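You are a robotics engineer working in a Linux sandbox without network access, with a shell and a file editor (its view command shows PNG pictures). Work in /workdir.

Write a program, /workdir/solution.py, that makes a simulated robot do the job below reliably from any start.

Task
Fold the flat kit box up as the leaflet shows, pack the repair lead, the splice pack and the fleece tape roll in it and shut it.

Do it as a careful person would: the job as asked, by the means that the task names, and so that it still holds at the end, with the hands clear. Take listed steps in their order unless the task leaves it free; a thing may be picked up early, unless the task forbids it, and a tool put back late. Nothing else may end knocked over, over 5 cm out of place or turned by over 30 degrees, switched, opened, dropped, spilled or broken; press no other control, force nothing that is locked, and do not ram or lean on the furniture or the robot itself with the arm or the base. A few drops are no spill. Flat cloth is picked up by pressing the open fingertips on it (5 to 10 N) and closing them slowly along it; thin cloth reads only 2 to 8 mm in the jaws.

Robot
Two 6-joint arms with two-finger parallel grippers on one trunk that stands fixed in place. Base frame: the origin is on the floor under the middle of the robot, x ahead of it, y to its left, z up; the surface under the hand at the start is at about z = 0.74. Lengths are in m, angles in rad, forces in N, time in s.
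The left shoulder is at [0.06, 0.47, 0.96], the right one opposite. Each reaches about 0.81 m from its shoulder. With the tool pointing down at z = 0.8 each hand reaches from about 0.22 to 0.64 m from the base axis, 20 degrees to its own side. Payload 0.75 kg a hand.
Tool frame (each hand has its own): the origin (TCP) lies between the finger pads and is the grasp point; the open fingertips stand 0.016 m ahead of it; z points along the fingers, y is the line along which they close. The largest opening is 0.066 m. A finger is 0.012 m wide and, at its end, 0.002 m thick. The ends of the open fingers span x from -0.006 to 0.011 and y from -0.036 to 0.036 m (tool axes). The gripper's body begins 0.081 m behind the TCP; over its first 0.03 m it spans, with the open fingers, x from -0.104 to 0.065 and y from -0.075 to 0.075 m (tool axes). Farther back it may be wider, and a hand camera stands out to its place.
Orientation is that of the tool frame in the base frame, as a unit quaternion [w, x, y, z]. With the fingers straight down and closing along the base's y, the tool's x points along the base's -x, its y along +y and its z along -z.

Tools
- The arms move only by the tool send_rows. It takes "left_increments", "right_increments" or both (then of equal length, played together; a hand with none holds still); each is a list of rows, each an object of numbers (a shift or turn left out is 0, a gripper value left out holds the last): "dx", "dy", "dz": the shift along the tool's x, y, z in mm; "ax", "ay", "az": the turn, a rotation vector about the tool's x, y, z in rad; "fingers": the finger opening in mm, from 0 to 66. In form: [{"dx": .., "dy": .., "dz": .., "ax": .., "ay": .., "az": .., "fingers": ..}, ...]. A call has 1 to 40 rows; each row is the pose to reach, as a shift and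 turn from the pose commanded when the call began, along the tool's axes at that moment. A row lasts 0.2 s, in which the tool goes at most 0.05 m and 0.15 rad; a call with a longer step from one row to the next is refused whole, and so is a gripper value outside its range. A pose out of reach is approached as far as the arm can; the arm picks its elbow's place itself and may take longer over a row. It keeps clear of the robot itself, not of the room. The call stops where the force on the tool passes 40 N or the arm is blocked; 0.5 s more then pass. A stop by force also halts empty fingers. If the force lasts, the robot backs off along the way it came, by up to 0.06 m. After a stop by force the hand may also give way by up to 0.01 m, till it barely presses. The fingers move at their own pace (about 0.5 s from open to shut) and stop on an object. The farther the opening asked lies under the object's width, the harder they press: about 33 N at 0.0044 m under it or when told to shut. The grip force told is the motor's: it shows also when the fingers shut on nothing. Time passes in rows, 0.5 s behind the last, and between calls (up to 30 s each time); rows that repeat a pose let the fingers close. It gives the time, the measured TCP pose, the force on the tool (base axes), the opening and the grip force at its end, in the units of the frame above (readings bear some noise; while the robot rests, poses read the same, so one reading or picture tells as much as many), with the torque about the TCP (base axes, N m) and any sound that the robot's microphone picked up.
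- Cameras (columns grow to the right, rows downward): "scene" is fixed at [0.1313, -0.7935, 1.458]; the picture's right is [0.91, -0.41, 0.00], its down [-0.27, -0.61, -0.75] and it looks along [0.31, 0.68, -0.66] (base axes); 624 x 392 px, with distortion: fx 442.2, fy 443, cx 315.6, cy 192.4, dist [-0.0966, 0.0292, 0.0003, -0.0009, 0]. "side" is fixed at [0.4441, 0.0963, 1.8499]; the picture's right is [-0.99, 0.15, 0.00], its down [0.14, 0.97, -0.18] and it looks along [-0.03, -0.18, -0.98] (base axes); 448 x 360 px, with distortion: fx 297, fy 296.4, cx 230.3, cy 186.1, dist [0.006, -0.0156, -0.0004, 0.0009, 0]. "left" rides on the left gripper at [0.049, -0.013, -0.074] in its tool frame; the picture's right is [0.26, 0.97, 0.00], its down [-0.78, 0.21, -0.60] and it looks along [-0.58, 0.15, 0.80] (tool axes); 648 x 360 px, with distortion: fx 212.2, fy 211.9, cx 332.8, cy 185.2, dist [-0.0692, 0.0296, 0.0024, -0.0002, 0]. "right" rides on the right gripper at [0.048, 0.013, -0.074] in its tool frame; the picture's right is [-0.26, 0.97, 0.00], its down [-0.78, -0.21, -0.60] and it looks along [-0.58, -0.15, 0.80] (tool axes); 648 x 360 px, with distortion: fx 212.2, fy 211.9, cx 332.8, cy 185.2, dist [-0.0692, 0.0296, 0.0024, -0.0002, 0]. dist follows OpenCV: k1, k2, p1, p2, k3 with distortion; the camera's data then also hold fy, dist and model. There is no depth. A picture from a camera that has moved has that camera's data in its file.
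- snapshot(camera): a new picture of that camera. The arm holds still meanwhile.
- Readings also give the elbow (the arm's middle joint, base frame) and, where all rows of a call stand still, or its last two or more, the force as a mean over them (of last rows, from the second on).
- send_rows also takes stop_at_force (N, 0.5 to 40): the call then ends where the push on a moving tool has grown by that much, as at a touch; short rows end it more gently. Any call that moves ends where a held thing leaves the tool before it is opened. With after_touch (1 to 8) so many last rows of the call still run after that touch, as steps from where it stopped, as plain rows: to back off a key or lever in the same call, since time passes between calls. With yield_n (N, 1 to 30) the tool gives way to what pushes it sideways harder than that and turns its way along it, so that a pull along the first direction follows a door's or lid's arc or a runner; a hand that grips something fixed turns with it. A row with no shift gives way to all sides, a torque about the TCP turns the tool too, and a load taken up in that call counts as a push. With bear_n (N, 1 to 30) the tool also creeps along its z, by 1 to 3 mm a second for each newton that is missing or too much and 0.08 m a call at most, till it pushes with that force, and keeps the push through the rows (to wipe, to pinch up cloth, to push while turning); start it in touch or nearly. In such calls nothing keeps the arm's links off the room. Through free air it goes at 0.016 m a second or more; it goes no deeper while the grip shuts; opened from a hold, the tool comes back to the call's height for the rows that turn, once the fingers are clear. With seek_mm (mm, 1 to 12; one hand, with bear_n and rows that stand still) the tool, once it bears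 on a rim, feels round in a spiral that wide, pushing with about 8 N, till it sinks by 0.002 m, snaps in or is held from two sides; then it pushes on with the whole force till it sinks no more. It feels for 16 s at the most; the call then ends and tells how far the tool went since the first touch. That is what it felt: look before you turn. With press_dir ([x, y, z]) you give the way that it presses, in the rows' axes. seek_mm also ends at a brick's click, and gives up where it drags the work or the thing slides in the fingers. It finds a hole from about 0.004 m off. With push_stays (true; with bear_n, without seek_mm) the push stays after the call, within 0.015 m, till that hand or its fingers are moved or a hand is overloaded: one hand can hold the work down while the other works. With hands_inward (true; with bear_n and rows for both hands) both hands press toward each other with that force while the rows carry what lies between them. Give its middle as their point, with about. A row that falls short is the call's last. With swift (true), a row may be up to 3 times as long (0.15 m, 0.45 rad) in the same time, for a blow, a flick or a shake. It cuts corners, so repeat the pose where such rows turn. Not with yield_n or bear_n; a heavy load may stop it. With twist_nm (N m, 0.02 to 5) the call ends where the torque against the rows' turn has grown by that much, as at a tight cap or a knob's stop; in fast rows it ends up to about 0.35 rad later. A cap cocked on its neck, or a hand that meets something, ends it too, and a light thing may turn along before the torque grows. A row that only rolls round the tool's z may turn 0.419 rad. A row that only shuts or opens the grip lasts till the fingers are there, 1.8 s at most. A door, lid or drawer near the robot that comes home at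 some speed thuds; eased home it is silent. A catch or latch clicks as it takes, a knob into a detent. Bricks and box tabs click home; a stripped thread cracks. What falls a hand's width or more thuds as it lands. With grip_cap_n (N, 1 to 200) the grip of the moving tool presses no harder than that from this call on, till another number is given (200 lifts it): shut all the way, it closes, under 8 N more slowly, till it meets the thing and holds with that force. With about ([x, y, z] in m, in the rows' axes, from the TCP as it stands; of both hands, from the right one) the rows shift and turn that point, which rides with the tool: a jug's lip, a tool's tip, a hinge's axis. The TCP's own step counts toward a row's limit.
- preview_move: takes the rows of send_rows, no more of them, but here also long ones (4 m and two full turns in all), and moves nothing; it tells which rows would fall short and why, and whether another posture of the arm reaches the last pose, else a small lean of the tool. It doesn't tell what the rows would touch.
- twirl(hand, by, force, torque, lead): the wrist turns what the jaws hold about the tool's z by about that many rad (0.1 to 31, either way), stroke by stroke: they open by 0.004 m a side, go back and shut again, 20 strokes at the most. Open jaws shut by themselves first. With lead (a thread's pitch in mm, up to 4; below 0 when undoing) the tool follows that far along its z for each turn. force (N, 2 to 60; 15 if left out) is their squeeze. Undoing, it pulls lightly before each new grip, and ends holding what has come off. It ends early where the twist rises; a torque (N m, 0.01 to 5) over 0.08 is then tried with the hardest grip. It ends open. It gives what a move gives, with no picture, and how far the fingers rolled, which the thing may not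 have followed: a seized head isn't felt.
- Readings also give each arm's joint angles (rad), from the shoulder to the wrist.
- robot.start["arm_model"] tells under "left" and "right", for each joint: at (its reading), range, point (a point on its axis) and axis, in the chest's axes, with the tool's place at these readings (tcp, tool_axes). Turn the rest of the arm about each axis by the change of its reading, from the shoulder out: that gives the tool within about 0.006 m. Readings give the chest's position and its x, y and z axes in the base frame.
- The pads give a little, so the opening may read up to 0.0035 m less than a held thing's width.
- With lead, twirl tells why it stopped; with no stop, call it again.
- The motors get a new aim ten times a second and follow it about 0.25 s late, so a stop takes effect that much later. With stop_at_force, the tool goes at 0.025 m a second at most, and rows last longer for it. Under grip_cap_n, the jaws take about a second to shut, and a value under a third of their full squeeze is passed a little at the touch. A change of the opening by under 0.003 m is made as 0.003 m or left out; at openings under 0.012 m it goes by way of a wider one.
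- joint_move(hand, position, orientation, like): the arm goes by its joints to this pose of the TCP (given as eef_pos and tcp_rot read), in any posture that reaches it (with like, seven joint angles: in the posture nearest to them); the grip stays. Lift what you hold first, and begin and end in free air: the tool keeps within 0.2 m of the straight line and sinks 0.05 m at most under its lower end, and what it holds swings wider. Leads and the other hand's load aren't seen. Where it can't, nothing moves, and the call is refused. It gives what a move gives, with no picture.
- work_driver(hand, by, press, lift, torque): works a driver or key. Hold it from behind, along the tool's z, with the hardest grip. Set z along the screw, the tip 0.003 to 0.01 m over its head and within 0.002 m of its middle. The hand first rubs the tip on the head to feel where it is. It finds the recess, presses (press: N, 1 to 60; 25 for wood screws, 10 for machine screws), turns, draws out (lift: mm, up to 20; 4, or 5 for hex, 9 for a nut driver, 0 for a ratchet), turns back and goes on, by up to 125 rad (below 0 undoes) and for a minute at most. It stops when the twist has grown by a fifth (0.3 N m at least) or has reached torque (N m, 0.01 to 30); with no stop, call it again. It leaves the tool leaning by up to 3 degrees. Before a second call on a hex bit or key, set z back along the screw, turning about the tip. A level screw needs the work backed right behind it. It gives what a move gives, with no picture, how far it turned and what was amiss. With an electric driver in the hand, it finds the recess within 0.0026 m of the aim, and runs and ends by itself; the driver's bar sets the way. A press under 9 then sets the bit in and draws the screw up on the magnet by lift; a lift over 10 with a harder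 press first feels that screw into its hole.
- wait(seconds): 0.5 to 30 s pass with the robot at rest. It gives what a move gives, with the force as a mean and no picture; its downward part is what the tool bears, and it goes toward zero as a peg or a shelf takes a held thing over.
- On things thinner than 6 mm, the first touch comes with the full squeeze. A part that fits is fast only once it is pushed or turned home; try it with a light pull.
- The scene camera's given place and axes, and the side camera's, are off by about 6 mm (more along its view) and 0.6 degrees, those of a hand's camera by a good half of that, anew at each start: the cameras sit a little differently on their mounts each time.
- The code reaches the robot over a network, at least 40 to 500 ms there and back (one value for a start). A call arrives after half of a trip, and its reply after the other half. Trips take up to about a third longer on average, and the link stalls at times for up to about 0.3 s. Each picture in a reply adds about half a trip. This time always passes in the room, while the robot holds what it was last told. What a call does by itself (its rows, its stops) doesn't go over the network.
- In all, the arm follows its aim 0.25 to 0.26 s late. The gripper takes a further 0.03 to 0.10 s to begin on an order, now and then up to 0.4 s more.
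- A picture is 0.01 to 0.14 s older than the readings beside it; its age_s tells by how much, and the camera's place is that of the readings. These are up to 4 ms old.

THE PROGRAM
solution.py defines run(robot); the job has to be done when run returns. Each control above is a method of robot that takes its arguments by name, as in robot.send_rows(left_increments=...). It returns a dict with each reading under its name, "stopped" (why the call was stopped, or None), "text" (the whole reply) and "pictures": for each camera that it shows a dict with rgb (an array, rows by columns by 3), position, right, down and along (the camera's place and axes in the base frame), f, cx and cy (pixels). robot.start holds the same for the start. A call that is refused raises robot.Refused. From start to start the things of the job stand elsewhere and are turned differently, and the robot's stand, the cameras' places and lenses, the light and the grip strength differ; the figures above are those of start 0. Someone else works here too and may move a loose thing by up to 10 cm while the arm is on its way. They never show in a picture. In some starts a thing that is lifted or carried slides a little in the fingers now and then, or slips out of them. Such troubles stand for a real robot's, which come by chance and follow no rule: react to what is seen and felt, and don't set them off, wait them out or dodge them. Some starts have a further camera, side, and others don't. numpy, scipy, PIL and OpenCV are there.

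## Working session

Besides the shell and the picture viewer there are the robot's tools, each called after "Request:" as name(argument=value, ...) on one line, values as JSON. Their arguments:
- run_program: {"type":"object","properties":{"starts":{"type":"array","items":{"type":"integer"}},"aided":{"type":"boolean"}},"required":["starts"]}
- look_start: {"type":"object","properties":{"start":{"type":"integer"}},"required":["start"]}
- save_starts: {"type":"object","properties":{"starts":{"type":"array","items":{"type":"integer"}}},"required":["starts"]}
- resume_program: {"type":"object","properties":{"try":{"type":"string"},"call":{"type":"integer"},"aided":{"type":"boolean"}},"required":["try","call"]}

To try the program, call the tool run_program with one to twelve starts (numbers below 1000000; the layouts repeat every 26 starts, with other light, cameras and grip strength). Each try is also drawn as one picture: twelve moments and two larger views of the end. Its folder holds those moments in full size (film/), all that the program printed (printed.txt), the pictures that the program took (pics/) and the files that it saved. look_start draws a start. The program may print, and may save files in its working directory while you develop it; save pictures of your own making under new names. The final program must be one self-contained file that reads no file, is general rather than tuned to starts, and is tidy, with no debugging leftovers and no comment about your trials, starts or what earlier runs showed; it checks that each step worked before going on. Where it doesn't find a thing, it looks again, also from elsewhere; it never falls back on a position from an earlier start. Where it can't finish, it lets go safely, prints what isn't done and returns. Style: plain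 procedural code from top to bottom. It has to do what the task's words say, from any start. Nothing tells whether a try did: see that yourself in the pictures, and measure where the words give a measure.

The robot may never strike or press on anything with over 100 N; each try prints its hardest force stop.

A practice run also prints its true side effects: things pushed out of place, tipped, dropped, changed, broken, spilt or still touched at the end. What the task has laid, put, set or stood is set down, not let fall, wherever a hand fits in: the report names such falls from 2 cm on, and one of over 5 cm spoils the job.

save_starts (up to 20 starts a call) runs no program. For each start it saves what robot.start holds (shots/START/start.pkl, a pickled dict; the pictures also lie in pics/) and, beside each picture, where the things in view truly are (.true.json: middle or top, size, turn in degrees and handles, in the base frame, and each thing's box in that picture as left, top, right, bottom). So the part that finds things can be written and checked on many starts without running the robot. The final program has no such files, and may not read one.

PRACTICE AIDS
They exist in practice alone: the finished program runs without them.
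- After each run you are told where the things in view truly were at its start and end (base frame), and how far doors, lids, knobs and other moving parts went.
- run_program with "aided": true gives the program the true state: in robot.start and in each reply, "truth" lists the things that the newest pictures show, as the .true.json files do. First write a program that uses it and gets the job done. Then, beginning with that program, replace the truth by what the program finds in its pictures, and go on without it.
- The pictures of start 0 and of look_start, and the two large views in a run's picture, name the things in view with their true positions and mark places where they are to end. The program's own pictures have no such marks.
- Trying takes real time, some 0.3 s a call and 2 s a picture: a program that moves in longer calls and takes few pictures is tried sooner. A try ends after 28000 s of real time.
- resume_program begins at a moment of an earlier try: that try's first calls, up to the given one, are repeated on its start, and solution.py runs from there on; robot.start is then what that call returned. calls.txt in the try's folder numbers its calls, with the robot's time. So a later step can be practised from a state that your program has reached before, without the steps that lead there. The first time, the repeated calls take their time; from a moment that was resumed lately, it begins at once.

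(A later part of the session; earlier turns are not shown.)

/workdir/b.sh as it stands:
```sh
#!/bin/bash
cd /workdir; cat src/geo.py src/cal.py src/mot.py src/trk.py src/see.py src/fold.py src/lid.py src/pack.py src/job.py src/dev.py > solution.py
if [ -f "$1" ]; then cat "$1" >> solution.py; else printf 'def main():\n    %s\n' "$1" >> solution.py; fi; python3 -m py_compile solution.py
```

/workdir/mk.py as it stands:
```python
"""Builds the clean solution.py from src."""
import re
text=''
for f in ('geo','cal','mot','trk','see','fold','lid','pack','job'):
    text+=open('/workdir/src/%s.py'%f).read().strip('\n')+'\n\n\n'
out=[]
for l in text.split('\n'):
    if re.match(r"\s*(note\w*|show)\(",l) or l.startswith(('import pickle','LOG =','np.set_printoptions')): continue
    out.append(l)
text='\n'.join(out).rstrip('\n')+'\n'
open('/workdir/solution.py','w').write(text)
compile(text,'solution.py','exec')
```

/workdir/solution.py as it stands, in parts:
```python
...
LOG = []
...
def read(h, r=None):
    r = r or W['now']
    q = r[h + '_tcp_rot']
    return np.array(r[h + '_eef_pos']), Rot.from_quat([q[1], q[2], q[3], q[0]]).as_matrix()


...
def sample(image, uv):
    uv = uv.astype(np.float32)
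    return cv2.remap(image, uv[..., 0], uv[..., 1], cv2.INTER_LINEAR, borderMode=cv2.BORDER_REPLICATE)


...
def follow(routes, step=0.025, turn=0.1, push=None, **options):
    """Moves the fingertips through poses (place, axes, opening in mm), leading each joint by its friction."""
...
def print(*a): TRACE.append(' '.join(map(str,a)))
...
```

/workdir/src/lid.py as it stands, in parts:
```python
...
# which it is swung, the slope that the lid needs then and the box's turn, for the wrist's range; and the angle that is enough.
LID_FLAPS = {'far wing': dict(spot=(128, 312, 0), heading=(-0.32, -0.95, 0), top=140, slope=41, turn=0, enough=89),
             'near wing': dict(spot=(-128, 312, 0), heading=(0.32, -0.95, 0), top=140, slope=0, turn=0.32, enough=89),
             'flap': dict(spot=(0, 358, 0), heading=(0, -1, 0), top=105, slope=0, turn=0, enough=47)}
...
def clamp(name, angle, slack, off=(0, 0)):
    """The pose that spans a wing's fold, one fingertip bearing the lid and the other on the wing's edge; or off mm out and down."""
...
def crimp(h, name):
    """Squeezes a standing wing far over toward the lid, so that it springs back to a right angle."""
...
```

```bash
cd /workdir && sed -i 's/turn=0, enough=89)/turn=0, enough=90)/; s/turn=0.32, enough=89)/turn=0.32, enough=90)/' src/lid.py && python3 mk.py && wc solution.py && python3 - <<'E'
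import ast,re,collections
src=open('/workdir/solution.py').read(); t=ast.parse(src)
names=collections.Counter(n.id for n in ast.walk(t) if isinstance(n,ast.Name) and isinstance(n.ctx,ast.Load))
for n in t.body:
    if isinstance(n,ast.FunctionDef):
        if not names[n.name] and n.name!='run': print('unused function',n.name)
        loads={x.id for x in ast.walk(n) if isinstance(x,ast.Name) and isinstance(x.ctx,ast.Load)}
        stores={x.id for x in ast.walk(n) if isinstance(x,ast.Name) and isinstance(x.ctx,ast.Store)}|{a.arg for a in n.args.args}
        un=stores-loads-{'_','attempt'}
        if un: print(n.name,'unused',un)
    elif isinstance(n,ast.Assign):
        for x in ast.walk(n):
            if isinstance(x,ast.Name) and isinstance(x.ctx,ast.Store) and not names[x.id]: print('unused const',x.id)
    elif isinstance(n,(ast.Import,ast.ImportFrom)):
        for a in n.names:
            if not names[(a.asname or a.name).split('.')[0]]: print('unused import',a.name)
print('long lines',[i+1 for i,l in enumerate(src.split('\n')) if len(l)>140])
print('W keys',{k:src.count("W['%s']"%k) for k in set(re.findall(r"W\['([\w ]+)'\]",src))})
print(re.findall(r'.*(?:truth|print\(|open\(|pickle|peek|note|LOG).*',src))
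E
sed -n 1,420p solution.py
```

```text
 1843 11521 82036 solution.py
long lines [631, 1292]
W keys {'back': 6, 'now': 14, 'clicks': 5, 'bench': 2, 'aim': 25, 'cmd': 8, 'cal': 11, 'push': 8, 'fold': 46, 'moved': 3, 'load': 5, 'things': 28, 'front': 13, 'way': 6, 'robot': 4, 'box': 34, 'far': 4, 'lag': 3, 'grip height': 2, 'ends': 2}
['    """Finds a thing in the picture that shows it best, and notes its pose."""', '    """Looks at the box from both ends, and notes how its lid stands."""', 'def footprint(name, pose, margin=0):', '    own = footprint(name, pose)[:, None]', "    return min([np.linalg.norm(own - footprint(n, p), axis=2).min() * 1e3 for n, p in W['things'].items() if n != name] + [100])", '    return -max(cv2.pointPolygonTest(hull, tuple(p), True) for p in footprint(name, pose)[:, :2] * 1e3)', "    known = [footprint(n, p, 25) for n, p in W['things'].items()]", '                around = footprint(name, pose, 20)', "    a, b, _ = local(footprint(name, W['things'][name])).T", '    """Looks into the box from the hand\'s end, and notes where the last thing put and those at that end lie."""', "        print('A move was refused:', refusal)", "        print('Not done: ' + '; '.join(what for what, _ in STEPS[done:]))", "        print('The box is folded, packed and shut.')"]
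"""Folds the flat kit box, packs the repair lead, the splice pack and the fleece tape roll in it, and shuts it."""
import re

import cv2
import numpy as np
from scipy.spatial.transform import Rotation as Rot

HANDS = ('left', 'right')
SIGN = {'left': -1.0, 'right': 1.0}
SHOULDER = {'left': np.array([0.06, 0.47, 0.96]), 'right': np.array([0.06, -0.47, 0.96])}
TABLE = 0.74
CARD = 0.003
# All that is known so far: readings, calibration, the hands' aims, the box and its creases, the things.
W = {}


def vec(*a):
    return np.array(a, float)


def unit(v):
    return np.asarray(v, float) / np.linalg.norm(v)


def rv(v):
    """The rotation matrix of a rotation vector."""
    return cv2.Rodrigues(np.asarray(v, float))[0]


def rx(a):
    return rv([a, 0, 0])


def ry(a):
    return rv([0, a, 0])


def rz(a):
    return rv([0, 0, a])


def rotvec(R):
    return Rot.from_matrix(R).as_rotvec()


def fk(h, q):
    """The tool's place and axes at these joint angles."""
    s = SIGN[h]
    upper = rz(s * q[0]) @ ry(q[1])
    fore = upper @ ry(q[2])
    wrist = fore @ rz(s * q[3]) @ ry(q[4])
    return SHOULDER[h] + upper @ [0.06, 0, 0.3] + fore[:, 2] * 0.3 + wrist[:, 2] * 0.1997, wrist @ rz(s * q[5])


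def ik(h, p, R):
    """The joint angles that give the tool this place and these axes."""
    s = SIGN[h]
    w = p - R[:, 2] * 0.1997 - SHOULDER[h]
    upper, knee = np.hypot(0.06, 0.3), np.arctan2(0.06, 0.3)
    heading = np.arctan2(w[1], w[0])
    bend = np.arccos(np.clip((w @ w - upper ** 2 - 0.09) / (0.6 * upper), -1, 1))
    lean = np.arctan2(np.hypot(w[0], w[1]), w[2]) - np.arctan2(0.3 * np.sin(bend), upper + 0.3 * np.cos(bend))
    M = (rz(heading) @ ry(lean + bend)).T @ R
    return vec(s * heading, lean - knee, bend + knee, s * np.arctan2(M[1, 2], M[0, 2]),
               np.arccos(np.clip(M[2, 2], -1, 1)), s * np.arctan2(M[2, 1], -M[2, 0]))


def stretch(h, p, R):
    """How far the wrist lies from the shoulder."""
    return np.linalg.norm(p - R[:, 2] * 0.1997 - SHOULDER[h])


def read(h, r=None):
    r = r or W['now']
    q = r[h + '_tcp_rot']
    return np.array(r[h + '_eef_pos']), Rot.from_quat([q[1], q[2], q[3], q[0]]).as_matrix()


def read_joints(h, r=None):
    return np.array((r or W['now'])[h + '_joint angles'])[[0, 1, 3, 4, 5, 6]]


def project(pic, q):
    """The pixels of points given in the camera's axes."""
    z = np.maximum(q[..., 2], 1e-3)
    x, y = q[..., 0] / z, q[..., 1] / z
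    k1, k2, p1, p2, k3 = pic['dist']
    r2 = np.minimum(x * x + y * y, 6)
    g = 1 + r2 * (k1 + r2 * (k2 + r2 * k3))
    return np.stack([pic['f'] * (x * g + 2 * p1 * x * y + p2 * (r2 + 2 * x * x)) + pic['cx'],
                     pic['fy'] * (y * g + p1 * (r2 + 2 * y * y) + 2 * p2 * x * y) + pic['cy']], -1)


def in_view(pic, q, uv, border=3):
    rows, cols = pic['rgb'].shape[:2]
    return ((q[..., 2] > 0.02) & (np.hypot(q[..., 0], q[..., 1]) < 2.3 * q[..., 2]) & (uv[..., 0] > border)
            & (uv[..., 0] < cols - 1 - border) & (uv[..., 1] > border) & (uv[..., 1] < rows - 1 - border))


def sample(image, uv):
    uv = uv.astype(np.float32)
    return cv2.remap(image, uv[..., 0], uv[..., 1], cv2.INTER_LINEAR, borderMode=cv2.BORDER_REPLICATE)


def jacobian(h, q):
    p, R = fk(h, q)
    moved = [fk(h, q + e * 1e-5) for e in np.eye(6)]
    return np.array([np.r_[p1 - p, rotvec(R1 @ R.T)] for p1, R1 in moved]).T * 1e5


# Half the outline of the flat blank, in mm from the middle of its floor; the lid lies toward +y.
HALF = [(0, -201.7), (38, -201.7), (39.5, -204.7), (71, -204.7), (72.5, -201.7), (96.2, -201.7), (99, -156.2),
        (99, -149.5), (102.5, -149.5), (102.5, -101.5), (104.5, -101.5), (104.5, -157.2), (137.9, -157.2),
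        (147.9, -138.1), (147.9, -98.2), (149.9, -98.2), (149.9, 98.2), (147.9, 98.2), (147.9, 136.1),
        (137.9, 155.5), (104.5, 155.5), (104.5, 101.5), (102.5, 101.5), (102.5, 149.7), (98.5, 149.7), (98.5, 157.7),
        (111.2, 162.9), (122.7, 175.1), (137.3, 200.7), (137.3, 322.4), (98.2, 338.1), (98.2, 343.3), (93, 343.3),
        (80.8, 384.7), (0, 384.7)]
OUTLINE = np.array(HALF + [(-x, y) for x, y in HALF[-2:0:-1]]) / 1e3
HAND_SPREAD = np.r_[0.02, 0.01, 0.01, 0.035, 0.035, 0.035, 0.005, 0.005, 0.003, 0.003, 0.005, [0.004] * 3]
NUDGE_SPREAD = np.r_[[0.0006] * 3, [0.002] * 3]
MOUNT = {'left': (-0.5438, -0.4179, 1.2643), 'right': (-0.4483, -0.5822, 1.7595)}
FINGER_SHAPES = np.array([[[-9.0, 35.0, -4.0], [-1.6, 33.0, 16.0], [8.7, 33.1, 16.1], [12.4, 42.8, -4.0]],
                          [[-7.6, 34.1, -4.0], [-1.7, 32.9, 16.0], [8.5, 32.9, 16.0], [12.7, 41.0, -4.0]]]) / 1e3
FIXED_SPREAD = np.r_[0.006, 0.006, 0.012, [0.01] * 3]


def outline_samples():
    points, normals = [], []
    for a, b in zip(OUTLINE, np.roll(OUTLINE, -1, 0)):
        length = np.linalg.norm(b - a)
        if length < 0.008 or (0.1 < abs(a[0]) < 0.106 and a[0] == b[0]):
            continue
        t = (b - a) / length
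        for s in np.linspace(0.002, length - 0.002, max(2, int(length / 0.005))):
            points.append([*(a + t * s), CARD])
            normals.append([t[1], -t[0], 0])
    return np.array(points), np.array(normals)


def prepare(pic, name, r):
    """A picture with its camera's told pose and the colour measures that the finders use."""
    u, _, vt = np.linalg.svd(np.array([pic['right'], pic['down'], pic['along']], float).T)
    pic = dict(pic, name=name, told=(np.array(pic['position'], float), u @ vt), nudge=np.zeros(6))
    if name in HANDS:
        pic['q'] = read_joints(name, r)
        pic['opening'] = r[name + '_grip_width']
    rgb = cv2.GaussianBlur(pic['rgb'].astype(np.float32), (0, 0), 0.6)
    pic['red'], pic['value'] = rgb[..., 0].copy(), rgb.max(2)
    pic['warm'] = (rgb[..., 0] - rgb[..., 2]) / (rgb[..., 0] + rgb[..., 2] + 30)
    pic['tan'] = (rgb[..., 0] - rgb[..., 2]) / (cv2.dilate(rgb[..., 0] + rgb[..., 2], np.ones((5, 5))) + 30)
    pic['violet'] = (rgb[..., 2] + 0.8 * rgb[..., 0] - 1.8 * rgb[..., 1]) / (rgb.sum(2) + 30)
    return pic


def bent(q, cal):
    """The true joint angles, with their offsets and the sag under the arm's weight."""
    load = vec(0, np.sin(q[1] + 0.2) + 0.7 * np.sin(q[1] + q[2]) - 1.3, np.sin(q[1] + q[2]) - 0.9, 0, 0, 0)
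    return q + cal[:6] + load * vec(0, cal[6], cal[7], 0, 0, 0)


def mount(h, cal):
    """A hand camera's place and axes in its tool frame."""
    R = rv(MOUNT[h])
    return vec(0.0487, 0.013 * SIGN[h], -0.0742) + R @ cal[-6:-3], R @ rv(cal[-3:])


def camera(pic, cal=None, nudge=None):
    """A picture's calibrated camera place and axes in the base frame."""
    name = pic['name']
    cal = W['cal'][name] if cal is None else cal
    nudge = pic['nudge'] if nudge is None else nudge
    if name in HANDS:
        (p, R), (c, M) = fk(name, bent(pic['q'], cal)), mount(name, cal)
        c, R = p + R @ c, R @ M
    else:
        c, R = pic['told']
        c, R = c + R @ cal[:3], R @ rv(cal[3:])
    return c + nudge[:3], rv(nudge[3:]) @ R


def finger_edges(h, opening):
    points, ahead = [], []
    for shape, side in zip(FINGER_SHAPES, (SIGN[h], -SIGN[h])):
        g = (shape + [0, opening / 2 - 0.033, 0]) * [1, side, 1]
        for a, b, count in zip(g, g[1:], (8, 5, 8)):
            for t in np.linspace(0.17, 0.85, count):
                points.append(a + (b - a) * t)
                ahead.append(unit(b - a) * side)
    return np.array(points), np.array(ahead)


def finger_targets(pic, cal, reach):
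    """Points on the fingers' edges, and where a hand's picture shows them."""
    points, ahead = finger_edges(pic['name'], pic['opening'])
    c, R = mount(pic['name'], cal)
    uv = project(pic, (points - c) @ R)
    along = project(pic, (points + ahead * 1e-3 - c) @ R) - uv
    n = along[:, ::-1] * [1, -1] / np.linalg.norm(along, axis=1)[:, None]
    s = np.arange(-reach - 2, reach + 2.01, 0.5)
    value = sample(pic['value'], uv[:, None] + n[:, None] * s[None, :, None])
    ok, shift = peak((value[:, 6:-2] - value[:, 2:-6]) * (value[:, :-8] < 70), s[4:-4], 20)
    return points[ok], (uv + n * shift[:, None])[ok], n[ok]


def peak(rise, s, least):
    """For each row, whether it has a clear peak, and where along s."""
    k = np.argmax(rise * (1 - 0.3 * np.abs(s) / s[-1]), 1)
    i = np.arange(len(k))
    ok = (rise[i, k] > least) & (k > 0) & (k < len(s) - 1)
    k = np.clip(k, 1, len(s) - 2)
    a, b, c = rise[i, k - 1], rise[i, k], rise[i, k + 1]
    return ok, s[k] + (s[1] - s[0]) * np.clip(0.5 * (a - c) / np.minimum(a - 2 * b + c, -1e-6), -1, 1)


def placed(box, points):
    """Points of something that lies on the bench at (x, y, yaw), in the base frame."""
    return points @ rz(box[2]).T + [box[0], box[1], TABLE]


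def find_blank(pics):
    """The pose (x, y, yaw) at which the blank's outline covers the most card, or None."""
    step = 0.005
    X, Y = np.meshgrid(np.arange(-0.1, 1.0, step), np.arange(-0.8, 0.8, step))
    grid = np.stack([X, Y, 0 * X + TABLE], -1)
    votes = np.zeros(X.shape, np.float32)
    for pic in pics:
        c, R = camera(pic)
        q = (grid - c) @ R
        uv = project(pic, q)
        warm, red = sample(pic['warm'], uv), sample(pic['red'], uv)
        votes += in_view(pic, q, uv) * (1.0 * ((warm > 0.1) & (red > 90)) - (warm < -0.12))
    best = (-1e9, None)
    for yaw in np.radians(np.arange(0, 360, 2)):
        shape = np.zeros((181, 181), np.uint8)
        corners = (OUTLINE - [0, 0.09]) @ rz(yaw)[:2, :2].T / step + 90
        cv2.fillPoly(shape, [np.round(corners * 16).astype(np.int32)], 1, shift=4)
        pattern = 3.0 * shape - 2.0 * cv2.dilate(shape, np.ones((9, 9)))
        score = cv2.matchTemplate(votes, pattern.astype(np.float32), cv2.TM_CCORR) / shape.sum()
        i, j = np.unravel_index(score.argmax(), score.shape)
        if score[i, j] > best[0]:
            best = (score[i, j], vec(X[i + 90, j + 90] + 0.09 * np.sin(yaw), Y[i + 90, j + 90] - 0.09 * np.cos(yaw), yaw))
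    return best[1] if best[0] > 0.3 else None


def edge_targets(pic, cam, points, normals, reach):
    """Where a picture shows the blank's edge, within reach pixels of these points."""
    c, R = cam
    q = (points - c) @ R
    uv = project(pic, q)
    along = project(pic, (points + np.cross([0, 0, 1e-3], normals) - c) @ R) - uv
    n = along[:, ::-1] * [1, -1] / (np.linalg.norm(along, axis=1)[:, None] + 1e-9)
    n *= np.sign(((project(pic, (points + normals * 1e-3 - c) @ R) - uv) * n).sum(1))[:, None]
    s = np.arange(-reach - 4, reach + 4.01, 0.5)
    line = uv[:, None] + n[:, None] * s[None, :, None]
    warm, red = sample(pic['warm'], line), sample(pic['red'], line)
    drop = (red[:, 6:-10] - red[:, 10:-6]) * (warm[:, :-16] > 0.07) * (warm[:, 16:] < -0.04)
    ok, shift = peak(drop, s[8:-8], 12)
    return ok & in_view(pic, q, uv, 5), uv + n * shift[:, None], n


def linearise(miss, y):
    r = miss(y)
    return r, np.stack([miss(y + e * 1e-5) - r for e in np.eye(len(y))], 1) * 1e5


def calibrate(pics, reaches):
    """Fits the blank's pose, the joints' offsets and the cameras' mounts to the edges of blank and fingers."""
    names = list(W['cal'])
    spread = np.concatenate([[0.05, 0.05, 0.2]] + [HAND_SPREAD if n in HANDS else FIXED_SPREAD for n in names]
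                            + [NUDGE_SPREAD * (1 if p['name'] in HANDS else 0.01) for p in pics])
    ends = 3 + np.cumsum([0] + [len(W['cal'][n]) for n in names])
    x = np.concatenate([W['box']] + [W['cal'][n] for n in names] + [p['nudge'] for p in pics])
    mean = np.r_[x[:3], np.zeros(len(x) - 3)]
    points, normals = outline_samples()
    for reach in reaches:
        A, b, misses = np.diag(spread ** -2.0), (mean - x) / spread ** 2, []
        for i, pic in enumerate(pics):
            k = names.index(pic['name'])
            own = np.r_[0:3, ends[k]:ends[k + 1], ends[-1] + 6 * i + np.arange(6)]
            y = x[own]
            span = reach if pic['name'] in HANDS else max(3, reach / 3)
            ok, target, n = edge_targets(pic, camera(pic, y[3:-6], y[-6:]), placed(y, points), normals @ rz(y[2]).T, span)
            if pic['name'] in HANDS:
                tips, tip_target, tip_n = finger_targets(pic, y[3:-6], min(reach, 16))

            def miss(y):
                c, R = camera(pic, y[3:-6], y[-6:])
                r = ((project(pic, (placed(y, points[ok]) - c) @ R) - target[ok]) * n[ok]).sum(1)
                if pic['name'] in HANDS:
                    c, R = mount(pic['name'], y[3:-6])
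                    r = np.r_[r, ((project(pic, (tips - c) @ R) - tip_target) * tip_n).sum(1)]
                return r
            if ok.sum() < 20:
                continue
            r, J = linearise(miss, y)
            w = 1 / (1 + (r / max(0.6, span / 5)) ** 2) / max(1.5, span / 2) ** 2
            A[np.ix_(own, own)] += J.T @ (J * w[:, None])
            b[own] -= J.T @ (w * r)
            misses.append((pic['name'], int(ok.sum()), round(float(np.median(np.abs(r))), 2)))
        x = x + np.linalg.solve(A, b)
    W['box'] = x[:3]
    W['cal'] = {n: x[ends[k]:ends[k + 1]] for k, n in enumerate(names)}
    for pic, nudge in zip(pics, x[ends[-1]:].reshape(-1, 6)):
        pic['nudge'] = nudge
    return misses


TIP = vec(0.0035, 0, 0.016)
LAG = np.array([[4, 28, 10, 4, 6, 4], [-4, -12, -10, -4, -4, -4]]) / 1e3
UP = vec(0, 0, 1)
STIFFNESS = vec(200, 260, 280, 100, 100, 20)


def aim(z, x):
    """Tool axes with this z, and x as near this one as can be."""
    z = unit(z)
    y = unit(np.cross(z, x))
    return np.c_[np.cross(y, z), y, z]


def send(paths, **options):
    """Plays the hands' poses; a stop because card gave way between the fingers only interrupts them and the other hand's push."""
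    count = max(len(path) for path in paths.values())
    paths = {h: path + path[-1:] * (count - len(path)) for h, path in paths.items()}
    while any(paths.values()):
        args = {}
        for h, path in paths.items():
            p0, R0 = W['cmd'][h]
            rows = [np.r_[R0.T @ (p - p0) * 1e3, rotvec(R0.T @ R), np.clip(fingers, 0, 66)] for p, R, fingers in path[:40]]
            args[h + '_increments'] = [dict(zip(('dx', 'dy', 'dz', 'ax', 'ay', 'az', 'fingers'), map(float, row))) for row in rows]
        r = W['now'] = W['robot'].send_rows(**args, **options)
        W['cmd'].update({h: path[:40][-1][:2] for h, path in paths.items()})
        W['clicks'] += r['text'].count('click')
        if not r['stopped'] and 'out of reach' not in r['text']:
            paths = {h: path[40:] for h, path in paths.items()}
            continue
        meant, halted = dict(W['cmd']), HANDS if r['stopped'] else paths
        W['cmd'].update({h: read(h) for h in halted})
        gave = re.search(r'row (\d+).*left the tool', r['stopped'] or '')
        if not gave or W['load']:
            W['push'].update({h: np.zeros(3) for h in halted})
            W['aim'].update({h: (*tip(h), W['aim'][h][2]) for h in paths})
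            return False
        for h in HANDS:
            if h not in paths and W['push'][h].any():
                send({h: between((*read(h), W['aim'][h][2]), (*meant[h], W['aim'][h][2]), 0.03, 0.1)})
        for h, path in paths.items():
            rest = path[min(int(gave[1]), len(path) - 1):]
            paths[h] = [blend((*read(h), rest[0][2]), rest[0], t) for t in (0.35, 0.7)] + rest
    return True


def tip(h):
    """Where the fingertips truly are, and their axes."""
    p, R = fk(h, bent(read_joints(h), W['cal'][h]))
    return p + R @ TIP, R


def motor_joints(h, p, R):
    """The joint readings at which the fingertips truly have this pose."""
    q = ik(h, p - R @ TIP, R)
    return 2 * q - bent(q - W['cal'][h][:6], W['cal'][h]) - W['cal'][h][:6]


def blend(a, b, t):
    return a[0] + (b[0] - a[0]) * t, rv(rotvec(b[1] @ a[1].T) * t) @ a[1], a[2] + (b[2] - a[2]) * t


def between(a, b, step, turn):
    n = int(max(np.linalg.norm(b[0] - a[0]) / step, np.linalg.norm(rotvec(b[1] @ a[1].T)) / turn)) + 1
    return [blend(a, b, t) for t in np.arange(1, n + 1) / n]


def wrist_way(h, a, b, step, turn):
    """The poses from one to another; a wide turn goes the way round that the wrist's range allows."""
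    if np.linalg.norm(rotvec(b[1] @ a[1].T)) < 2:
        return between(a, b, step, turn)
    middle = (a[0] + b[0]) / 2, fk(h, (motor_joints(h, *a[:2]) + motor_joints(h, *b[:2])) / 2)[1], b[2]
    return between(a, middle, step, turn) + between(middle, b, step, turn)


def strain(h, q, force):
    """How far each joint's aim must lead for the fingertips to exert this force."""
    return jacobian(h, q).T @ np.r_[force, np.cross(fk(h, q)[1] @ TIP, force)] / STIFFNESS if force.any() else 0


def follow(routes, step=0.025, turn=0.1, push=None, **options):
    """Moves the fingertips through poses (place, axes, opening in mm), leading each joint by its friction."""
    paths, before = {}, {h: read_joints(h) for h in routes}
    for h, route in routes.items():
        path, last, sent = [], W['aim'][h], (*W['cmd'][h], W['aim'][h][2])
        q0 = motor_joints(h, *last[:2])
        q0 = q0 + strain(h, q0, W['push'][h])
        W['push'][h] = (push or {}).get(h, W['push'][h])
        for goal in route:
            goal = (goal[0], last[1] if goal[1] is None else goal[1], last[2] if goal[2] is None else goal[2])
            for p, R, fingers in wrist_way(h, last, goal, step, turn):
                q = motor_joints(h, p, R)
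                q = q + strain(h, q, W['push'][h])
                way = W['way'][h] = np.clip(W['way'][h] + (q - q0) / 0.002, -1, 1)
                lag = W['lag'][h]
                pose = (*fk(h, q - (lag[0] * (1 - way) + lag[1] * (1 + way)) / 2), fingers)
                path += between(sent, pose, 0.048, 0.145)
                q0, sent = q, pose
            last = goal
        paths[h], W['aim'][h] = path, last
    done = send(paths, **options)
    W['moved'] = {h: read_joints(h) - before[h] for h in routes}
    return done


def learn_lag(h):
    """In free air, learns how far each joint trails its command; what friction can't explain is a command that was reset."""
    lag, way = W['lag'][h], W['way'][h]
    seen = read_joints(h) - ik(h, *W['cmd'][h])
    sliding = (np.abs(way) > 0.99) & (W['moved'].get(h, 0) * way > 0.002)
    likely = np.clip(seen, np.where(sliding & (way < 0), LAG[0], LAG[1]) - 0.014, np.where(sliding & (way > 0), LAG[1], LAG[0]) + 0.014)
    W['cmd'][h] = fk(h, read_joints(h) - likely)
    for j in range(6):
        side = int(way[j] > 0)
```

```bash
cd /workdir && sed -n '631p;1292p' solution.py | cut -c1-200
```

```text
    against_bench = (warm[:, 6:-10] - warm[:, 10:-6]) * (np.minimum(warm[:, 12:-4], warm[:, 16:]) < 0.04) * (sample(pic['arms'], line)[:, 16:] < 0.5)
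    follow({h: [clamp(name, angle, slack) for angle, slack in np.linspace((156, 0), (110, 18), 6)] + [clamp(name, 110, 18, (22, 4))]}, step=0.008)
```

```bash
cd /workdir && python3 - <<'E'
s=open('src/trk.py').read()
a="    against_bench = (warm[:, 6:-10] - warm[:, 10:-6]) * (np.minimum(warm[:, 12:-4], warm[:, 16:]) < 0.04) * (sample(pic['arms'], line)[:, 16:] < 0.5)\n"
assert a in s
s=s.replace(a,"    open_view = sample(pic['arms'], line)[:, 16:] < 0.5\n    against_bench = (warm[:, 6:-10] - warm[:, 10:-6]) * (np.minimum(warm[:, 12:-4], warm[:, 16:]) < 0.04) * open_view\n")
open('src/trk.py','w').write(s)
s=open('src/lid.py').read()
a="    follow({h: [clamp(name, angle, slack) for angle, slack in np.linspace((156, 0), (110, 18), 6)] + [clamp(name, 110, 18, (22, 4))]}, step=0.008)\n"
assert a in s
s=s.replace(a,"    release = [clamp(name, angle, slack) for angle, slack in np.linspace((156, 0), (110, 18), 6)]\n    follow({h: release + [clamp(name, 110, 18, (22, 4))]}, step=0.008)\n")
open('src/lid.py','w').write(s)
E
python3 mk.py && cp solution.py clean_103.py && cp -r src src_103
```

```text
(no output)
```

Request:
run_program(starts=[133,134,135,136,137,138,139,140,141,142])

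```text
start 133: the program ran to its end; ended at 1030 s after 614 calls; force stops 2, the hardest at 40 N; side effects: none; picture: runs/103_start133/film.png
truly, at the start (base frame, m): flat kit box middle [0.447, 0.177, 0.741], turned 166.0 degrees; repair lead middle [0.337, 0.4, 0.75], turned 61.0 degrees; flat kit box inside top [0.447, 0.175, 0.743], turned 166.0 degrees; splice pack middle [0.569, 0.456, 0.751], turned 167.0 degrees; fleece tape roll middle [0.436, -0.308, 0.749], turned 92.0 degrees; flat kit box right lid wing middle [0.275, -0.038, 0.741], turned to 0.0 degrees (shut 90.0, open 0.0); flat kit box right front ear middle [0.355, 0.33, 0.741], turned to -0.0 degrees (shut 90.0, open 0.0); flat kit box right back ear middle [0.296, 0.085, 0.741], turned to 0.0 degrees (shut 90.0, open 0.0); flat kit box lid middle [0.389, -0.063, 0.741], turned to 0.0 degrees (shut 90.0, open 0.0); flat kit box back wall middle [0.417, 0.054, 0.741], turned to -0.0 degrees (shut 90.0, open 0.0); flat kit box right side middle [0.325, 0.206, 0.741], turned to 0.0 degrees (shut 90.0, open 0.0); flat kit box front wall middle [0.477, 0.299, 0.741], turned to -0.0 degrees (shut 90.0, open 0.0); flat kit box wall top middle [0.484, 0.325, 0.741], turned to -0.0 degrees (shut 90.0, open 0.0); flat kit box lid flap middle [0.361, -0.175, 0.741], turned to 0.0 degrees (shut 90.0, open 0.0); flat kit box inner wall middle [0.49, 0.351, 0.741], turned to 0.0 degrees (shut 90.0, open 0.0); flat kit box left lid wing middle [0.501, -0.093, 0.741], turned to 0.0 degrees (shut 90.0, open 0.0)
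truly, at the end (base frame, m): flat kit box middle [0.406, 0.003, 0.741], turned 179.0 degrees; repair lead middle [0.366, 0.0, 0.753], turned -90.0 degrees; flat kit box inside top [0.406, 0.002, 0.743], turned 179.0 degrees; splice pack middle [0.446, 0.035, 0.754], turned 89.0 degrees; fleece tape roll middle [0.446, -0.042, 0.752], turned 137.0 degrees; flat kit box wall top middle [0.407, 0.102, 0.79], turned to 84.1 degrees (shut 90.0, open 0.0); flat kit box front wall middle [0.407, 0.105, 0.766], turned to 89.4 degrees (shut 90.0, open 0.0); flat kit box back wall middle [0.405, -0.099, 0.766], turned to 87.5 degrees (shut 90.0, open 0.0); flat kit box inner wall middle [0.407, 0.098, 0.767], turned to 95.0 degrees (shut 90.0, open 0.0); flat kit box left front ear middle [0.48, 0.101, 0.766], turned to 89.6 degrees (shut 90.0, open 0.0); flat kit box right front ear middle [0.335, 0.103, 0.765], turned to 89.6 degrees (shut 90.0, open 0.0); flat kit box left back ear middle [0.479, -0.096, 0.766], turned to 89.4 degrees (shut 90.0, open 0.0); flat kit box lid flap middle [0.407, 0.094, 0.763], turned to 85.3 degrees (shut 90.0, open 0.0); flat kit box right back ear middle [0.33, -0.094, 0.765], turned to 89.5 degrees (shut 90.0, open 0.0); kit box leaflet middle [0.76, 0.18, 0.873], turned -77.0 degrees; harness clip middle [0.779, -0.496, 0.752], turned -20.0 degrees
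truly, parts that move: flat kit box right lid wing turns from 90 (shut) to 0 (open) degrees: 0 at the start, 0 to 155.5 on the way, 91.6 at the end; flat kit box right front ear turns from 90 (shut) to 0 (open) degrees: -0 at the start, -28 to 140 on the way, 89.6 at the end; flat kit box right back ear turns from 90 (shut) to 0 (open) degrees: 0 at the start, -27.9 to 154 on the way, 89.5 at the end; flat kit box lid turns from 90 (shut) to 0 (open) degrees: 0 at the start, -3.7 to 94.5 on the way, 94.4 at the end; flat kit box back wall turns from 90 (shut) to 0 (open) degrees: -0 at the start, -0.3 to 90.6 on the way, 87.5 at the end; flat kit box right side turns from 90 (shut) to 0 (open) degrees: 0 at the start, 0 to 146.8 on the way, 90.7 at the end; flat kit box front wall turns from 90 (shut) to 0 (open) degrees: -0 at the start, -0.1 to 90.7 on the way, 89.4 at the end; flat kit box wall top turns from 90 (shut) to 0 (open) degrees: -0 at the start, -0 to 98.3 on the way, 84.1 at the end
The box is folded, packed and shut.

start 134: the program ran to its end; ended at 1093 s after 605 calls; force stops 0; side effects: none; picture: runs/103_start134/film.png
truly, at the start (base frame, m): flat kit box middle [0.429, 0.088, 0.741], turned 178.0 degrees; repair lead middle [0.377, 0.385, 0.75], turned 107.0 degrees; flat kit box inside top [0.429, 0.086, 0.743], turned 178.0 degrees; splice pack middle [0.652, 0.447, 0.751], turned -143.0 degrees; fleece tape roll middle [0.464, -0.412, 0.749], turned -22.0 degrees; flat kit box right back ear middle [0.3, -0.033, 0.741], turned to 0.0 degrees (shut 90.0, open 0.0); flat kit box back wall middle [0.425, -0.038, 0.741], turned to -0.0 degrees (shut 90.0, open 0.0); flat kit box right lid wing middle [0.306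, -0.158, 0.741], turned to 0.0 degrees (shut 90.0, open 0.0); flat kit box lid middle [0.421, -0.158, 0.741], turned to 0.0 degrees (shut 90.0, open 0.0); flat kit box inner wall middle [0.435, 0.268, 0.741], turned to 0.0 degrees (shut 90.0, open 0.0); flat kit box wall top middle [0.434, 0.241, 0.741], turned to -0.0 degrees (shut 90.0, open 0.0); flat kit box right side middle [0.303, 0.092, 0.741], turned to 0.0 degrees (shut 90.0, open 0.0); flat kit box front wall middle [0.433, 0.214, 0.741], turned to -0.0 degrees (shut 90.0, open 0.0); flat kit box right front ear middle [0.307, 0.219, 0.741], turned to -0.0 degrees (shut 90.0, open 0.0); flat kit box left back ear middle [0.551, -0.041, 0.741], turned to 0.0 degrees (shut 90.0, open 0.0); flat kit box left lid wing middle [0.537, -0.165, 0.741], turned to 0.0 degrees (shut 90.0, open 0.0)
truly, at the end (base frame, m): flat kit box middle [0.403, 0.0, 0.741], turned 179.0 degrees; repair lead middle [0.358, 0.0, 0.753], turned -91.0 degrees; flat kit box inside top [0.403, -0.002, 0.743], turned 179.0 degrees; splice pack middle [0.443, 0.031, 0.754], turned 89.0 degrees; fleece tape roll middle [0.44, -0.057, 0.752], turned 60.0 degrees; flat kit box wall top middle [0.405, 0.099, 0.79], turned to 83.4 degrees (shut 90.0, open 0.0); flat kit box back wall middle [0.401, -0.103, 0.766], turned to 87.5 degrees (shut 90.0, open 0.0); flat kit box front wall middle [0.405, 0.102, 0.766], turned to 89.4 degrees (shut 90.0, open 0.0); flat kit box left back ear middle [0.475, -0.1, 0.766], turned to 89.4 degrees (shut 90.0, open 0.0); flat kit box inner wall middle [0.405, 0.095, 0.767], turned to 95.7 degrees (shut 90.0, open 0.0); flat kit box left front ear middle [0.477, 0.097, 0.766], turned to 89.6 degrees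 (shut 90.0, open 0.0); flat kit box lid flap middle [0.404, 0.09, 0.763], turned to 85.3 degrees (shut 90.0, open 0.0); flat kit box right front ear middle [0.333, 0.1, 0.765], turned to 89.6 degrees (shut 90.0, open 0.0); flat kit box right back ear middle [0.327, -0.097, 0.765], turned to 89.5 degrees (shut 90.0, open 0.0); harness clip middle [0.779, -0.496, 0.752], turned -20.0 degrees
truly, parts that move: flat kit box right back ear turns from 90 (shut) to 0 (open) degrees: 0 at the start, -22.8 to 154.9 on the way, 89.5 at the end; flat kit box back wall turns from 90 (shut) to 0 (open) degrees: -0 at the start, -0.3 to 90.6 on the way, 87.5 at the end; flat kit box right lid wing turns from 90 (shut) to 0 (open) degrees: 0 at the start, -0.4 to 161.9 on the way, 91.5 at the end; flat kit box lid turns from 90 (shut) to 0 (open) degrees: 0 at the start, -3.3 to 94.5 on the way, 94.4 at the end; flat kit box inner wall turns from 90 (shut) to 0 (open) degrees: 0 at the start, 0 to 110.7 on the way, 95.7 at the end; flat kit box wall top turns from 90 (shut) to 0 (open) degrees: -0 at the start, -0 to 98.2 on the way, 83.4 at the end; flat kit box right side turns from 90 (shut) to 0 (open) degrees: 0 at the start, 0 to 144.3 on the way, 90.9 at the end; flat kit box front wall turns from 90 (shut) to 0 (open) degrees: -0 at the start, -0 to 90.6 on the way, 89.4 at the end
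The box is folded, packed and shut.

start 135: the program ran to its end; ended at 1168 s after 613 calls; force stops 0; side effects: none; picture: runs/103_start135/film.png
truly, at the start (base frame, m): flat kit box middle [0.379, 0.047, 0.741], turned -177.0 degrees; repair lead middle [0.352, 0.39, 0.75], turned 31.0 degrees; flat kit box inside top [0.379, 0.045, 0.743], turned -177.0 degrees; splice pack middle [0.516, 0.372, 0.751], turned 28.0 degrees; fleece tape roll middle [0.38, -0.417, 0.749], turned 105.0 degrees; flat kit box back wall middle [0.385, -0.078, 0.741], turned to -0.0 degrees (shut 90.0, open 0.0); flat kit box right back ear middle [0.26, -0.085, 0.741], turned to 0.0 degrees (shut 90.0, open 0.0); flat kit box lid middle [0.392, -0.199, 0.741], turned to 0.0 degrees (shut 90.0, open 0.0); flat kit box right lid wing middle [0.276, -0.208, 0.741], turned to 0.0 degrees (shut 90.0, open 0.0); flat kit box right side middle [0.253, 0.04, 0.741], turned to 0.0 degrees (shut 90.0, open 0.0); flat kit box left back ear middle [0.51, -0.071, 0.741], turned to 0.0 degrees (shut 90.0, open 0.0); flat kit box left lid wing middle [0.508, -0.196, 0.741], turned to 0.0 degrees (shut 90.0, open 0.0); flat kit box inner wall middle [0.369, 0.227, 0.741], turned to 0.0 degrees (shut 90.0, open 0.0); flat kit box wall top middle [0.37, 0.2, 0.741], turned to -0.0 degrees (shut 90.0, open 0.0); flat kit box front wall middle [0.372, 0.173, 0.741], turned to -0.0 degrees (shut 90.0, open 0.0); flat kit box lid flap middle [0.398, -0.315, 0.741], turned to 0.0 degrees (shut 90.0, open 0.0)
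truly, at the end (base frame, m): flat kit box middle [0.401, 0.005, 0.741], turned -180.0 degrees; repair lead middle [0.358, -0.003, 0.753], turned -89.0 degrees; flat kit box inside top [0.401, 0.003, 0.743], turned -180.0 degrees; splice pack middle [0.439, 0.041, 0.754], turned -89.0 degrees; fleece tape roll middle [0.441, -0.046, 0.752], turned -175.0 degrees; flat kit box wall top middle [0.4, 0.103, 0.79], turned to 82.4 degrees (shut 90.0, open 0.0); flat kit box front wall middle [0.4, 0.107, 0.766], turned to 89.5 degrees (shut 90.0, open 0.0); flat kit box back wall middle [0.402, -0.098, 0.766], turned to 87.6 degrees (shut 90.0, open 0.0); flat kit box inner wall middle [0.4, 0.1, 0.767], turned to 96.7 degrees (shut 90.0, open 0.0); flat kit box left front ear middle [0.473, 0.104, 0.766], turned to 89.6 degrees (shut 90.0, open 0.0); flat kit box left back ear middle [0.476, -0.093, 0.766], turned to 89.7 degrees (shut 90.0, open 0.0); flat kit box lid flap middle [0.4, 0.095, 0.763], turned to 85.4 degrees (shut 90.0, open 0.0); flat kit box right front ear middle [0.328, 0.103, 0.766], turned to 89.6 degrees (shut 90.0, open 0.0); flat kit box right back ear middle [0.327, -0.094, 0.766], turned to 90.1 degrees (shut 90.0, open 0.0); harness clip middle [0.729, -0.496, 0.752], turned -20.0 degrees; parts bin middle [0.75, -0.52, 0.79], turned -88.0 degrees
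truly, parts that move: flat kit box back wall turns from 90 (shut) to 0 (open) degrees: -0 at the start, -0.1 to 90.8 on the way, 87.6 at the end; flat kit box right back ear turns from 90 (shut) to 0 (open) degrees: 0 at the start, -24.9 to 155.5 on the way, 90.1 at the end; flat kit box lid turns from 90 (shut) to 0 (open) degrees: 0 at the start, -3.7 to 94.4 on the way, 94.4 at the end; flat kit box right lid wing turns from 90 (shut) to 0 (open) degrees: 0 at the start, 0 to 152.4 on the way, 91 at the end; flat kit box right side turns from 90 (shut) to 0 (open) degrees: 0 at the start, 0 to 145.1 on the way, 89.6 at the end; flat kit box left back ear turns from 90 (shut) to 0 (open) degrees: 0 at the start, -58 to 156.9 on the way, 89.7 at the end; flat kit box left lid wing turns from 90 (shut) to 0 (open) degrees: 0 at the start, -1.5 to 153.8 on the way, 91.8 at the end; flat kit box inner wall turns from 90 (shut) to 0 (open) degrees: 0 at the start, 0 to 107.3 on the way, 96.7 at the end
The box is folded, packed and shut.

start 136: the program ran to its end; ended at 1119 s after 554 calls; force stops 0; side effects: none; picture: runs/103_start136/film.png
truly, at the start (base frame, m): flat kit box middle [0.422, -0.007, 0.741], turned 178.0 degrees; repair lead middle [0.487, 0.392, 0.75], turned -32.0 degrees; flat kit box inside top [0.422, -0.009, 0.743], turned 178.0 degrees; splice pack middle [0.55, 0.283, 0.751], turned 5.0 degrees; fleece tape roll middle [0.373, -0.49, 0.749], turned -101.0 degrees; flat kit box right back ear middle [0.291, -0.127, 0.741], turned to 0.0 degrees (shut 90.0, open 0.0); flat kit box back wall middle [0.416, -0.133, 0.741], turned to -0.0 degrees (shut 90.0, open 0.0); flat kit box right front ear middle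 [0.302, 0.125, 0.741], turned to -0.0 degrees (shut 90.0, open 0.0); flat kit box right lid wing middle [0.295, -0.252, 0.741], turned to 0.0 degrees (shut 90.0, open 0.0); flat kit box front wall middle [0.427, 0.118, 0.741], turned to -0.0 degrees (shut 90.0, open 0.0); flat kit box wall top middle [0.428, 0.146, 0.741], turned to -0.0 degrees (shut 90.0, open 0.0); flat kit box right side middle [0.296, -0.002, 0.741], turned to 0.0 degrees (shut 90.0, open 0.0); flat kit box inner wall middle [0.429, 0.172, 0.741], turned to 0.0 degrees (shut 90.0, open 0.0); flat kit box lid middle [0.411, -0.253, 0.741], turned to 0.0 degrees (shut 90.0, open 0.0); flat kit box left back ear middle [0.542, -0.138, 0.741], turned to 0.0 degrees (shut 90.0, open 0.0); flat kit box left lid wing middle [0.527, -0.262, 0.741], turned to 0.0 degrees (shut 90.0, open 0.0)
truly, at the end (base frame, m): flat kit box middle [0.401, 0.008, 0.741], turned 180.0 degrees; repair lead middle [0.356, 0.004, 0.753], turned -89.0 degrees; flat kit box inside top [0.401, 0.006, 0.743], turned 180.0 degrees; splice pack middle [0.442, 0.034, 0.754], turned -88.0 degrees; fleece tape roll middle [0.44, -0.044, 0.752], turned -1.0 degrees; flat kit box wall top middle [0.401, 0.106, 0.79], turned to 84.0 degrees (shut 90.0, open 0.0); flat kit box front wall middle [0.401, 0.11, 0.766], turned to 89.4 degrees (shut 90.0, open 0.0); flat kit box inner wall middle [0.401, 0.102, 0.767], turned to 95.1 degrees (shut 90.0, open 0.0); flat kit box left front ear middle [0.473, 0.106, 0.766], turned to 89.6 degrees (shut 90.0, open 0.0); flat kit box lid flap middle [0.401, 0.098, 0.763], turned to 85.3 degrees (shut 90.0, open 0.0); flat kit box right front ear middle [0.329, 0.106, 0.765], turned to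 89.6 degrees (shut 90.0, open 0.0); flat kit box back wall middle [0.4, -0.095, 0.766], turned to 87.5 degrees (shut 90.0, open 0.0); flat kit box left back ear middle [0.475, -0.091, 0.766], turned to 89.5 degrees (shut 90.0, open 0.0); flat kit box right back ear middle [0.326, -0.09, 0.765], turned to 89.5 degrees (shut 90.0, open 0.0)
truly, parts that move: flat kit box right back ear turns from 90 (shut) to 0 (open) degrees: 0 at the start, -22.1 to 155.7 on the way, 89.5 at the end; flat kit box back wall turns from 90 (shut) to 0 (open) degrees: -0 at the start, -0.3 to 90.6 on the way, 87.5 at the end; flat kit box right front ear turns from 90 (shut) to 0 (open) degrees: -0 at the start, -22.2 to 138.7 on the way, 89.6 at the end; flat kit box right lid wing turns from 90 (shut) to 0 (open) degrees: 0 at the start, 0 to 158.3 on the way, 94.6 at the end; flat kit box front wall turns from 90 (shut) to 0 (open) degrees: -0 at the start, -0 to 90.7 on the way, 89.4 at the end; flat kit box wall top turns from 90 (shut) to 0 (open) degrees: -0 at the start, -0.1 to 98.3 on the way, 84 at the end; flat kit box right side turns from 90 (shut) to 0 (open) degrees: 0 at the start, 0 to 144.1 on the way, 90.6 at the end; flat kit box inner wall turns from 90 (shut) to 0 (open) degrees: 0 at the start, 0 to 109.3 on the way, 95.1 at the end
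The box is folded, packed and shut.

start 137: the program ran to its end; ended at 1203 s after 568 calls; force stops 0; side effects: none; picture: runs/103_start137/film.png
truly, at the start (base frame, m): flat kit box middle [0.461, 0.111, 0.741], turned -171.0 degrees; repair lead middle [0.391, 0.46, 0.75], turned 71.0 degrees; flat kit box inside top [0.462, 0.109, 0.743], turned -171.0 degrees; splice pack middle [0.501, 0.474, 0.751], turned 141.0 degrees; fleece tape roll middle [0.514, -0.356, 0.749], turned 143.0 degrees; flat kit box right front ear middle [0.318, 0.217, 0.741], turned to -0.0 degrees (shut 90.0, open 0.0); flat kit box wall top middle [0.437, 0.262, 0.741], turned to -0.0 degrees (shut 90.0, open 0.0); flat kit box front wall middle [0.442, 0.235, 0.741], turned to -0.0 degrees (shut 90.0, open 0.0); flat kit box inner wall middle [0.433, 0.289, 0.741], turned to 0.0 degrees (shut 90.0, open 0.0); flat kit box right back ear middle [0.357, -0.032, 0.741], turned to 0.0 degrees (shut 90.0, open 0.0); flat kit box right side middle [0.337, 0.091, 0.741], turned to 0.0 degrees (shut 90.0, open 0.0); flat kit box right lid wing middle [0.386, -0.154, 0.741], turned to 0.0 degrees (shut 90.0, open 0.0); flat kit box back wall middle [0.481, -0.013, 0.741], turned to -0.0 degrees (shut 90.0, open 0.0); flat kit box left front ear middle [0.565, 0.256, 0.741], turned to -0.0 degrees (shut 90.0, open 0.0); flat kit box lid middle [0.5, -0.132, 0.741], turned to 0.0 degrees (shut 90.0, open 0.0); flat kit box left side middle [0.586, 0.131, 0.741], turned to 0.0 degrees (shut 90.0, open 0.0)
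truly, at the end (base frame, m): flat kit box middle [0.401, 0.003, 0.741], turned 179.0 degrees; repair lead middle [0.36, 0.0, 0.753], turned -90.0 degrees; flat kit box inside top [0.401, 0.001, 0.743], turned 179.0 degrees; splice pack middle [0.441, 0.04, 0.754], turned 90.0 degrees; fleece tape roll middle [0.44, -0.049, 0.752], turned -148.0 degrees; flat kit box wall top middle [0.402, 0.102, 0.79], turned to 83.4 degrees (shut 90.0, open 0.0); flat kit box front wall middle [0.402, 0.105, 0.766], turned to 89.4 degrees (shut 90.0, open 0.0); flat kit box inner wall middle [0.402, 0.098, 0.767], turned to 95.7 degrees (shut 90.0, open 0.0); flat kit box back wall middle [0.4, -0.099, 0.766], turned to 87.5 degrees (shut 90.0, open 0.0); flat kit box left front ear middle [0.474, 0.101, 0.766], turned to 89.6 degrees (shut 90.0, open 0.0); flat kit box lid flap middle [0.402, 0.093, 0.763], turned to 85.3 degrees (shut 90.0, open 0.0); flat kit box right front ear middle [0.33, 0.102, 0.765], turned to 89.6 degrees (shut 90.0, open 0.0); flat kit box left back ear middle [0.475, -0.096, 0.766], turned to 89.4 degrees (shut 90.0, open 0.0); flat kit box right back ear middle [0.326, -0.095, 0.765], turned to 89.5 degrees (shut 90.0, open 0.0); harness clip middle [0.779, -0.446, 0.752], turned -20.0 degrees
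truly, parts that move: flat kit box right front ear turns from 90 (shut) to 0 (open) degrees: -0 at the start, -21.3 to 139.9 on the way, 89.6 at the end; flat kit box wall top turns from 90 (shut) to 0 (open) degrees: -0 at the start, -0 to 98.3 on the way, 83.4 at the end; flat kit box front wall turns from 90 (shut) to 0 (open) degrees: -0 at the start, -0.1 to 90.7 on the way, 89.4 at the end; flat kit box inner wall turns from 90 (shut) to 0 (open) degrees: 0 at the start, 0 to 109.5 on the way, 95.7 at the end; flat kit box right back ear turns from 90 (shut) to 0 (open) degrees: 0 at the start, -21.2 to 152.4 on the way, 89.5 at the end; flat kit box right side turns from 90 (shut) to 0 (open) degrees: 0 at the start, 0 to 143.7 on the way, 90.5 at the end; flat kit box right lid wing turns from 90 (shut) to 0 (open) degrees: 0 at the start, 0 to 156.1 on the way, 91 at the end; flat kit box back wall turns from 90 (shut) to 0 (open) degrees: -0 at the start, -0.2 to 90.5 on the way, 87.5 at the end
The box is folded, packed and shut.

start 138: the program ran to its end; ended at 1142 s after 656 calls; force stops 1, the hardest at 40 N; side effects: none; picture: runs/103_start138/film.png
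truly, at the start (base frame, m): flat kit box middle [0.457, -0.111, 0.741], turned 36.0 degrees; repair lead middle [0.344, 0.404, 0.75], turned 124.0 degrees; flat kit box inside top [0.456, -0.11, 0.743], turned 36.0 degrees; splice pack middle [0.474, 0.462, 0.751], turned -110.0 degrees; fleece tape roll middle [0.457, -0.417, 0.749], turned 39.0 degrees; flat kit box right lid wing middle [0.403, 0.159, 0.741], turned to 0.0 degrees (shut 90.0, open 0.0); flat kit box left back ear middle [0.282, -0.084, 0.741], turned to 0.0 degrees (shut 90.0, open 0.0); flat kit box left side middle [0.356, -0.186, 0.741], turned to 0.0 degrees (shut 90.0, open 0.0); flat kit box left lid wing middle [0.216, 0.021, 0.741], turned to 0.0 degrees (shut 90.0, open 0.0); flat kit box back wall middle [0.382, -0.01, 0.741], turned to -0.0 degrees (shut 90.0, open 0.0); flat kit box right back ear middle [0.484, 0.064, 0.741], turned to 0.0 degrees (shut 90.0, open 0.0); flat kit box lid flap middle [0.243, 0.181, 0.741], turned to 0.0 degrees (shut 90.0, open 0.0); flat kit box lid middle [0.311, 0.087, 0.741], turned to -0.0 degrees (shut 90.0, open 0.0); kit box leaflet middle [0.78, 0.16, 0.873], turned -76.0 degrees; flat kit box left front ear middle [0.431, -0.288, 0.741], turned to 0.0 degrees (shut 90.0, open 0.0); flat kit box front wall middle [0.531, -0.213, 0.741], turned to -0.0 degrees (shut 90.0, open 0.0)
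truly, at the end (base frame, m): flat kit box middle [0.402, -0.01, 0.741], turned -1.0 degrees; repair lead middle [0.359, -0.005, 0.753], turned 89.0 degrees; flat kit box inside top [0.402, -0.008, 0.743], turned -1.0 degrees; splice pack middle [0.443, 0.031, 0.754], turned 90.0 degrees; fleece tape roll middle [0.441, -0.061, 0.752], turned 120.0 degrees; flat kit box wall top middle [0.401, -0.108, 0.79], turned to 81.1 degrees (shut 90.0, open 0.0); flat kit box front wall middle [0.401, -0.112, 0.766], turned to 89.5 degrees (shut 90.0, open 0.0); flat kit box inner wall middle [0.401, -0.105, 0.767], turned to 98.0 degrees (shut 90.0, open 0.0); flat kit box right front ear middle [0.474, -0.109, 0.766], turned to 89.6 degrees (shut 90.0, open 0.0); flat kit box lid flap middle [0.401, -0.1, 0.763], turned to 85.3 degrees (shut 90.0, open 0.0); flat kit box left front ear middle [0.329, -0.107, 0.766], turned to 89.6 degrees (shut 90.0, open 0.0); flat kit box back wall middle [0.404, 0.093, 0.766], turned to 87.5 degrees (shut 90.0, open 0.0); flat kit box right back ear middle [0.478, 0.088, 0.766], turned to 89.4 degrees (shut 90.0, open 0.0); flat kit box left back ear middle [0.329, 0.089, 0.766], turned to 89.4 degrees (shut 90.0, open 0.0); harness clip middle [0.779, -0.496, 0.752], turned -20.0 degrees
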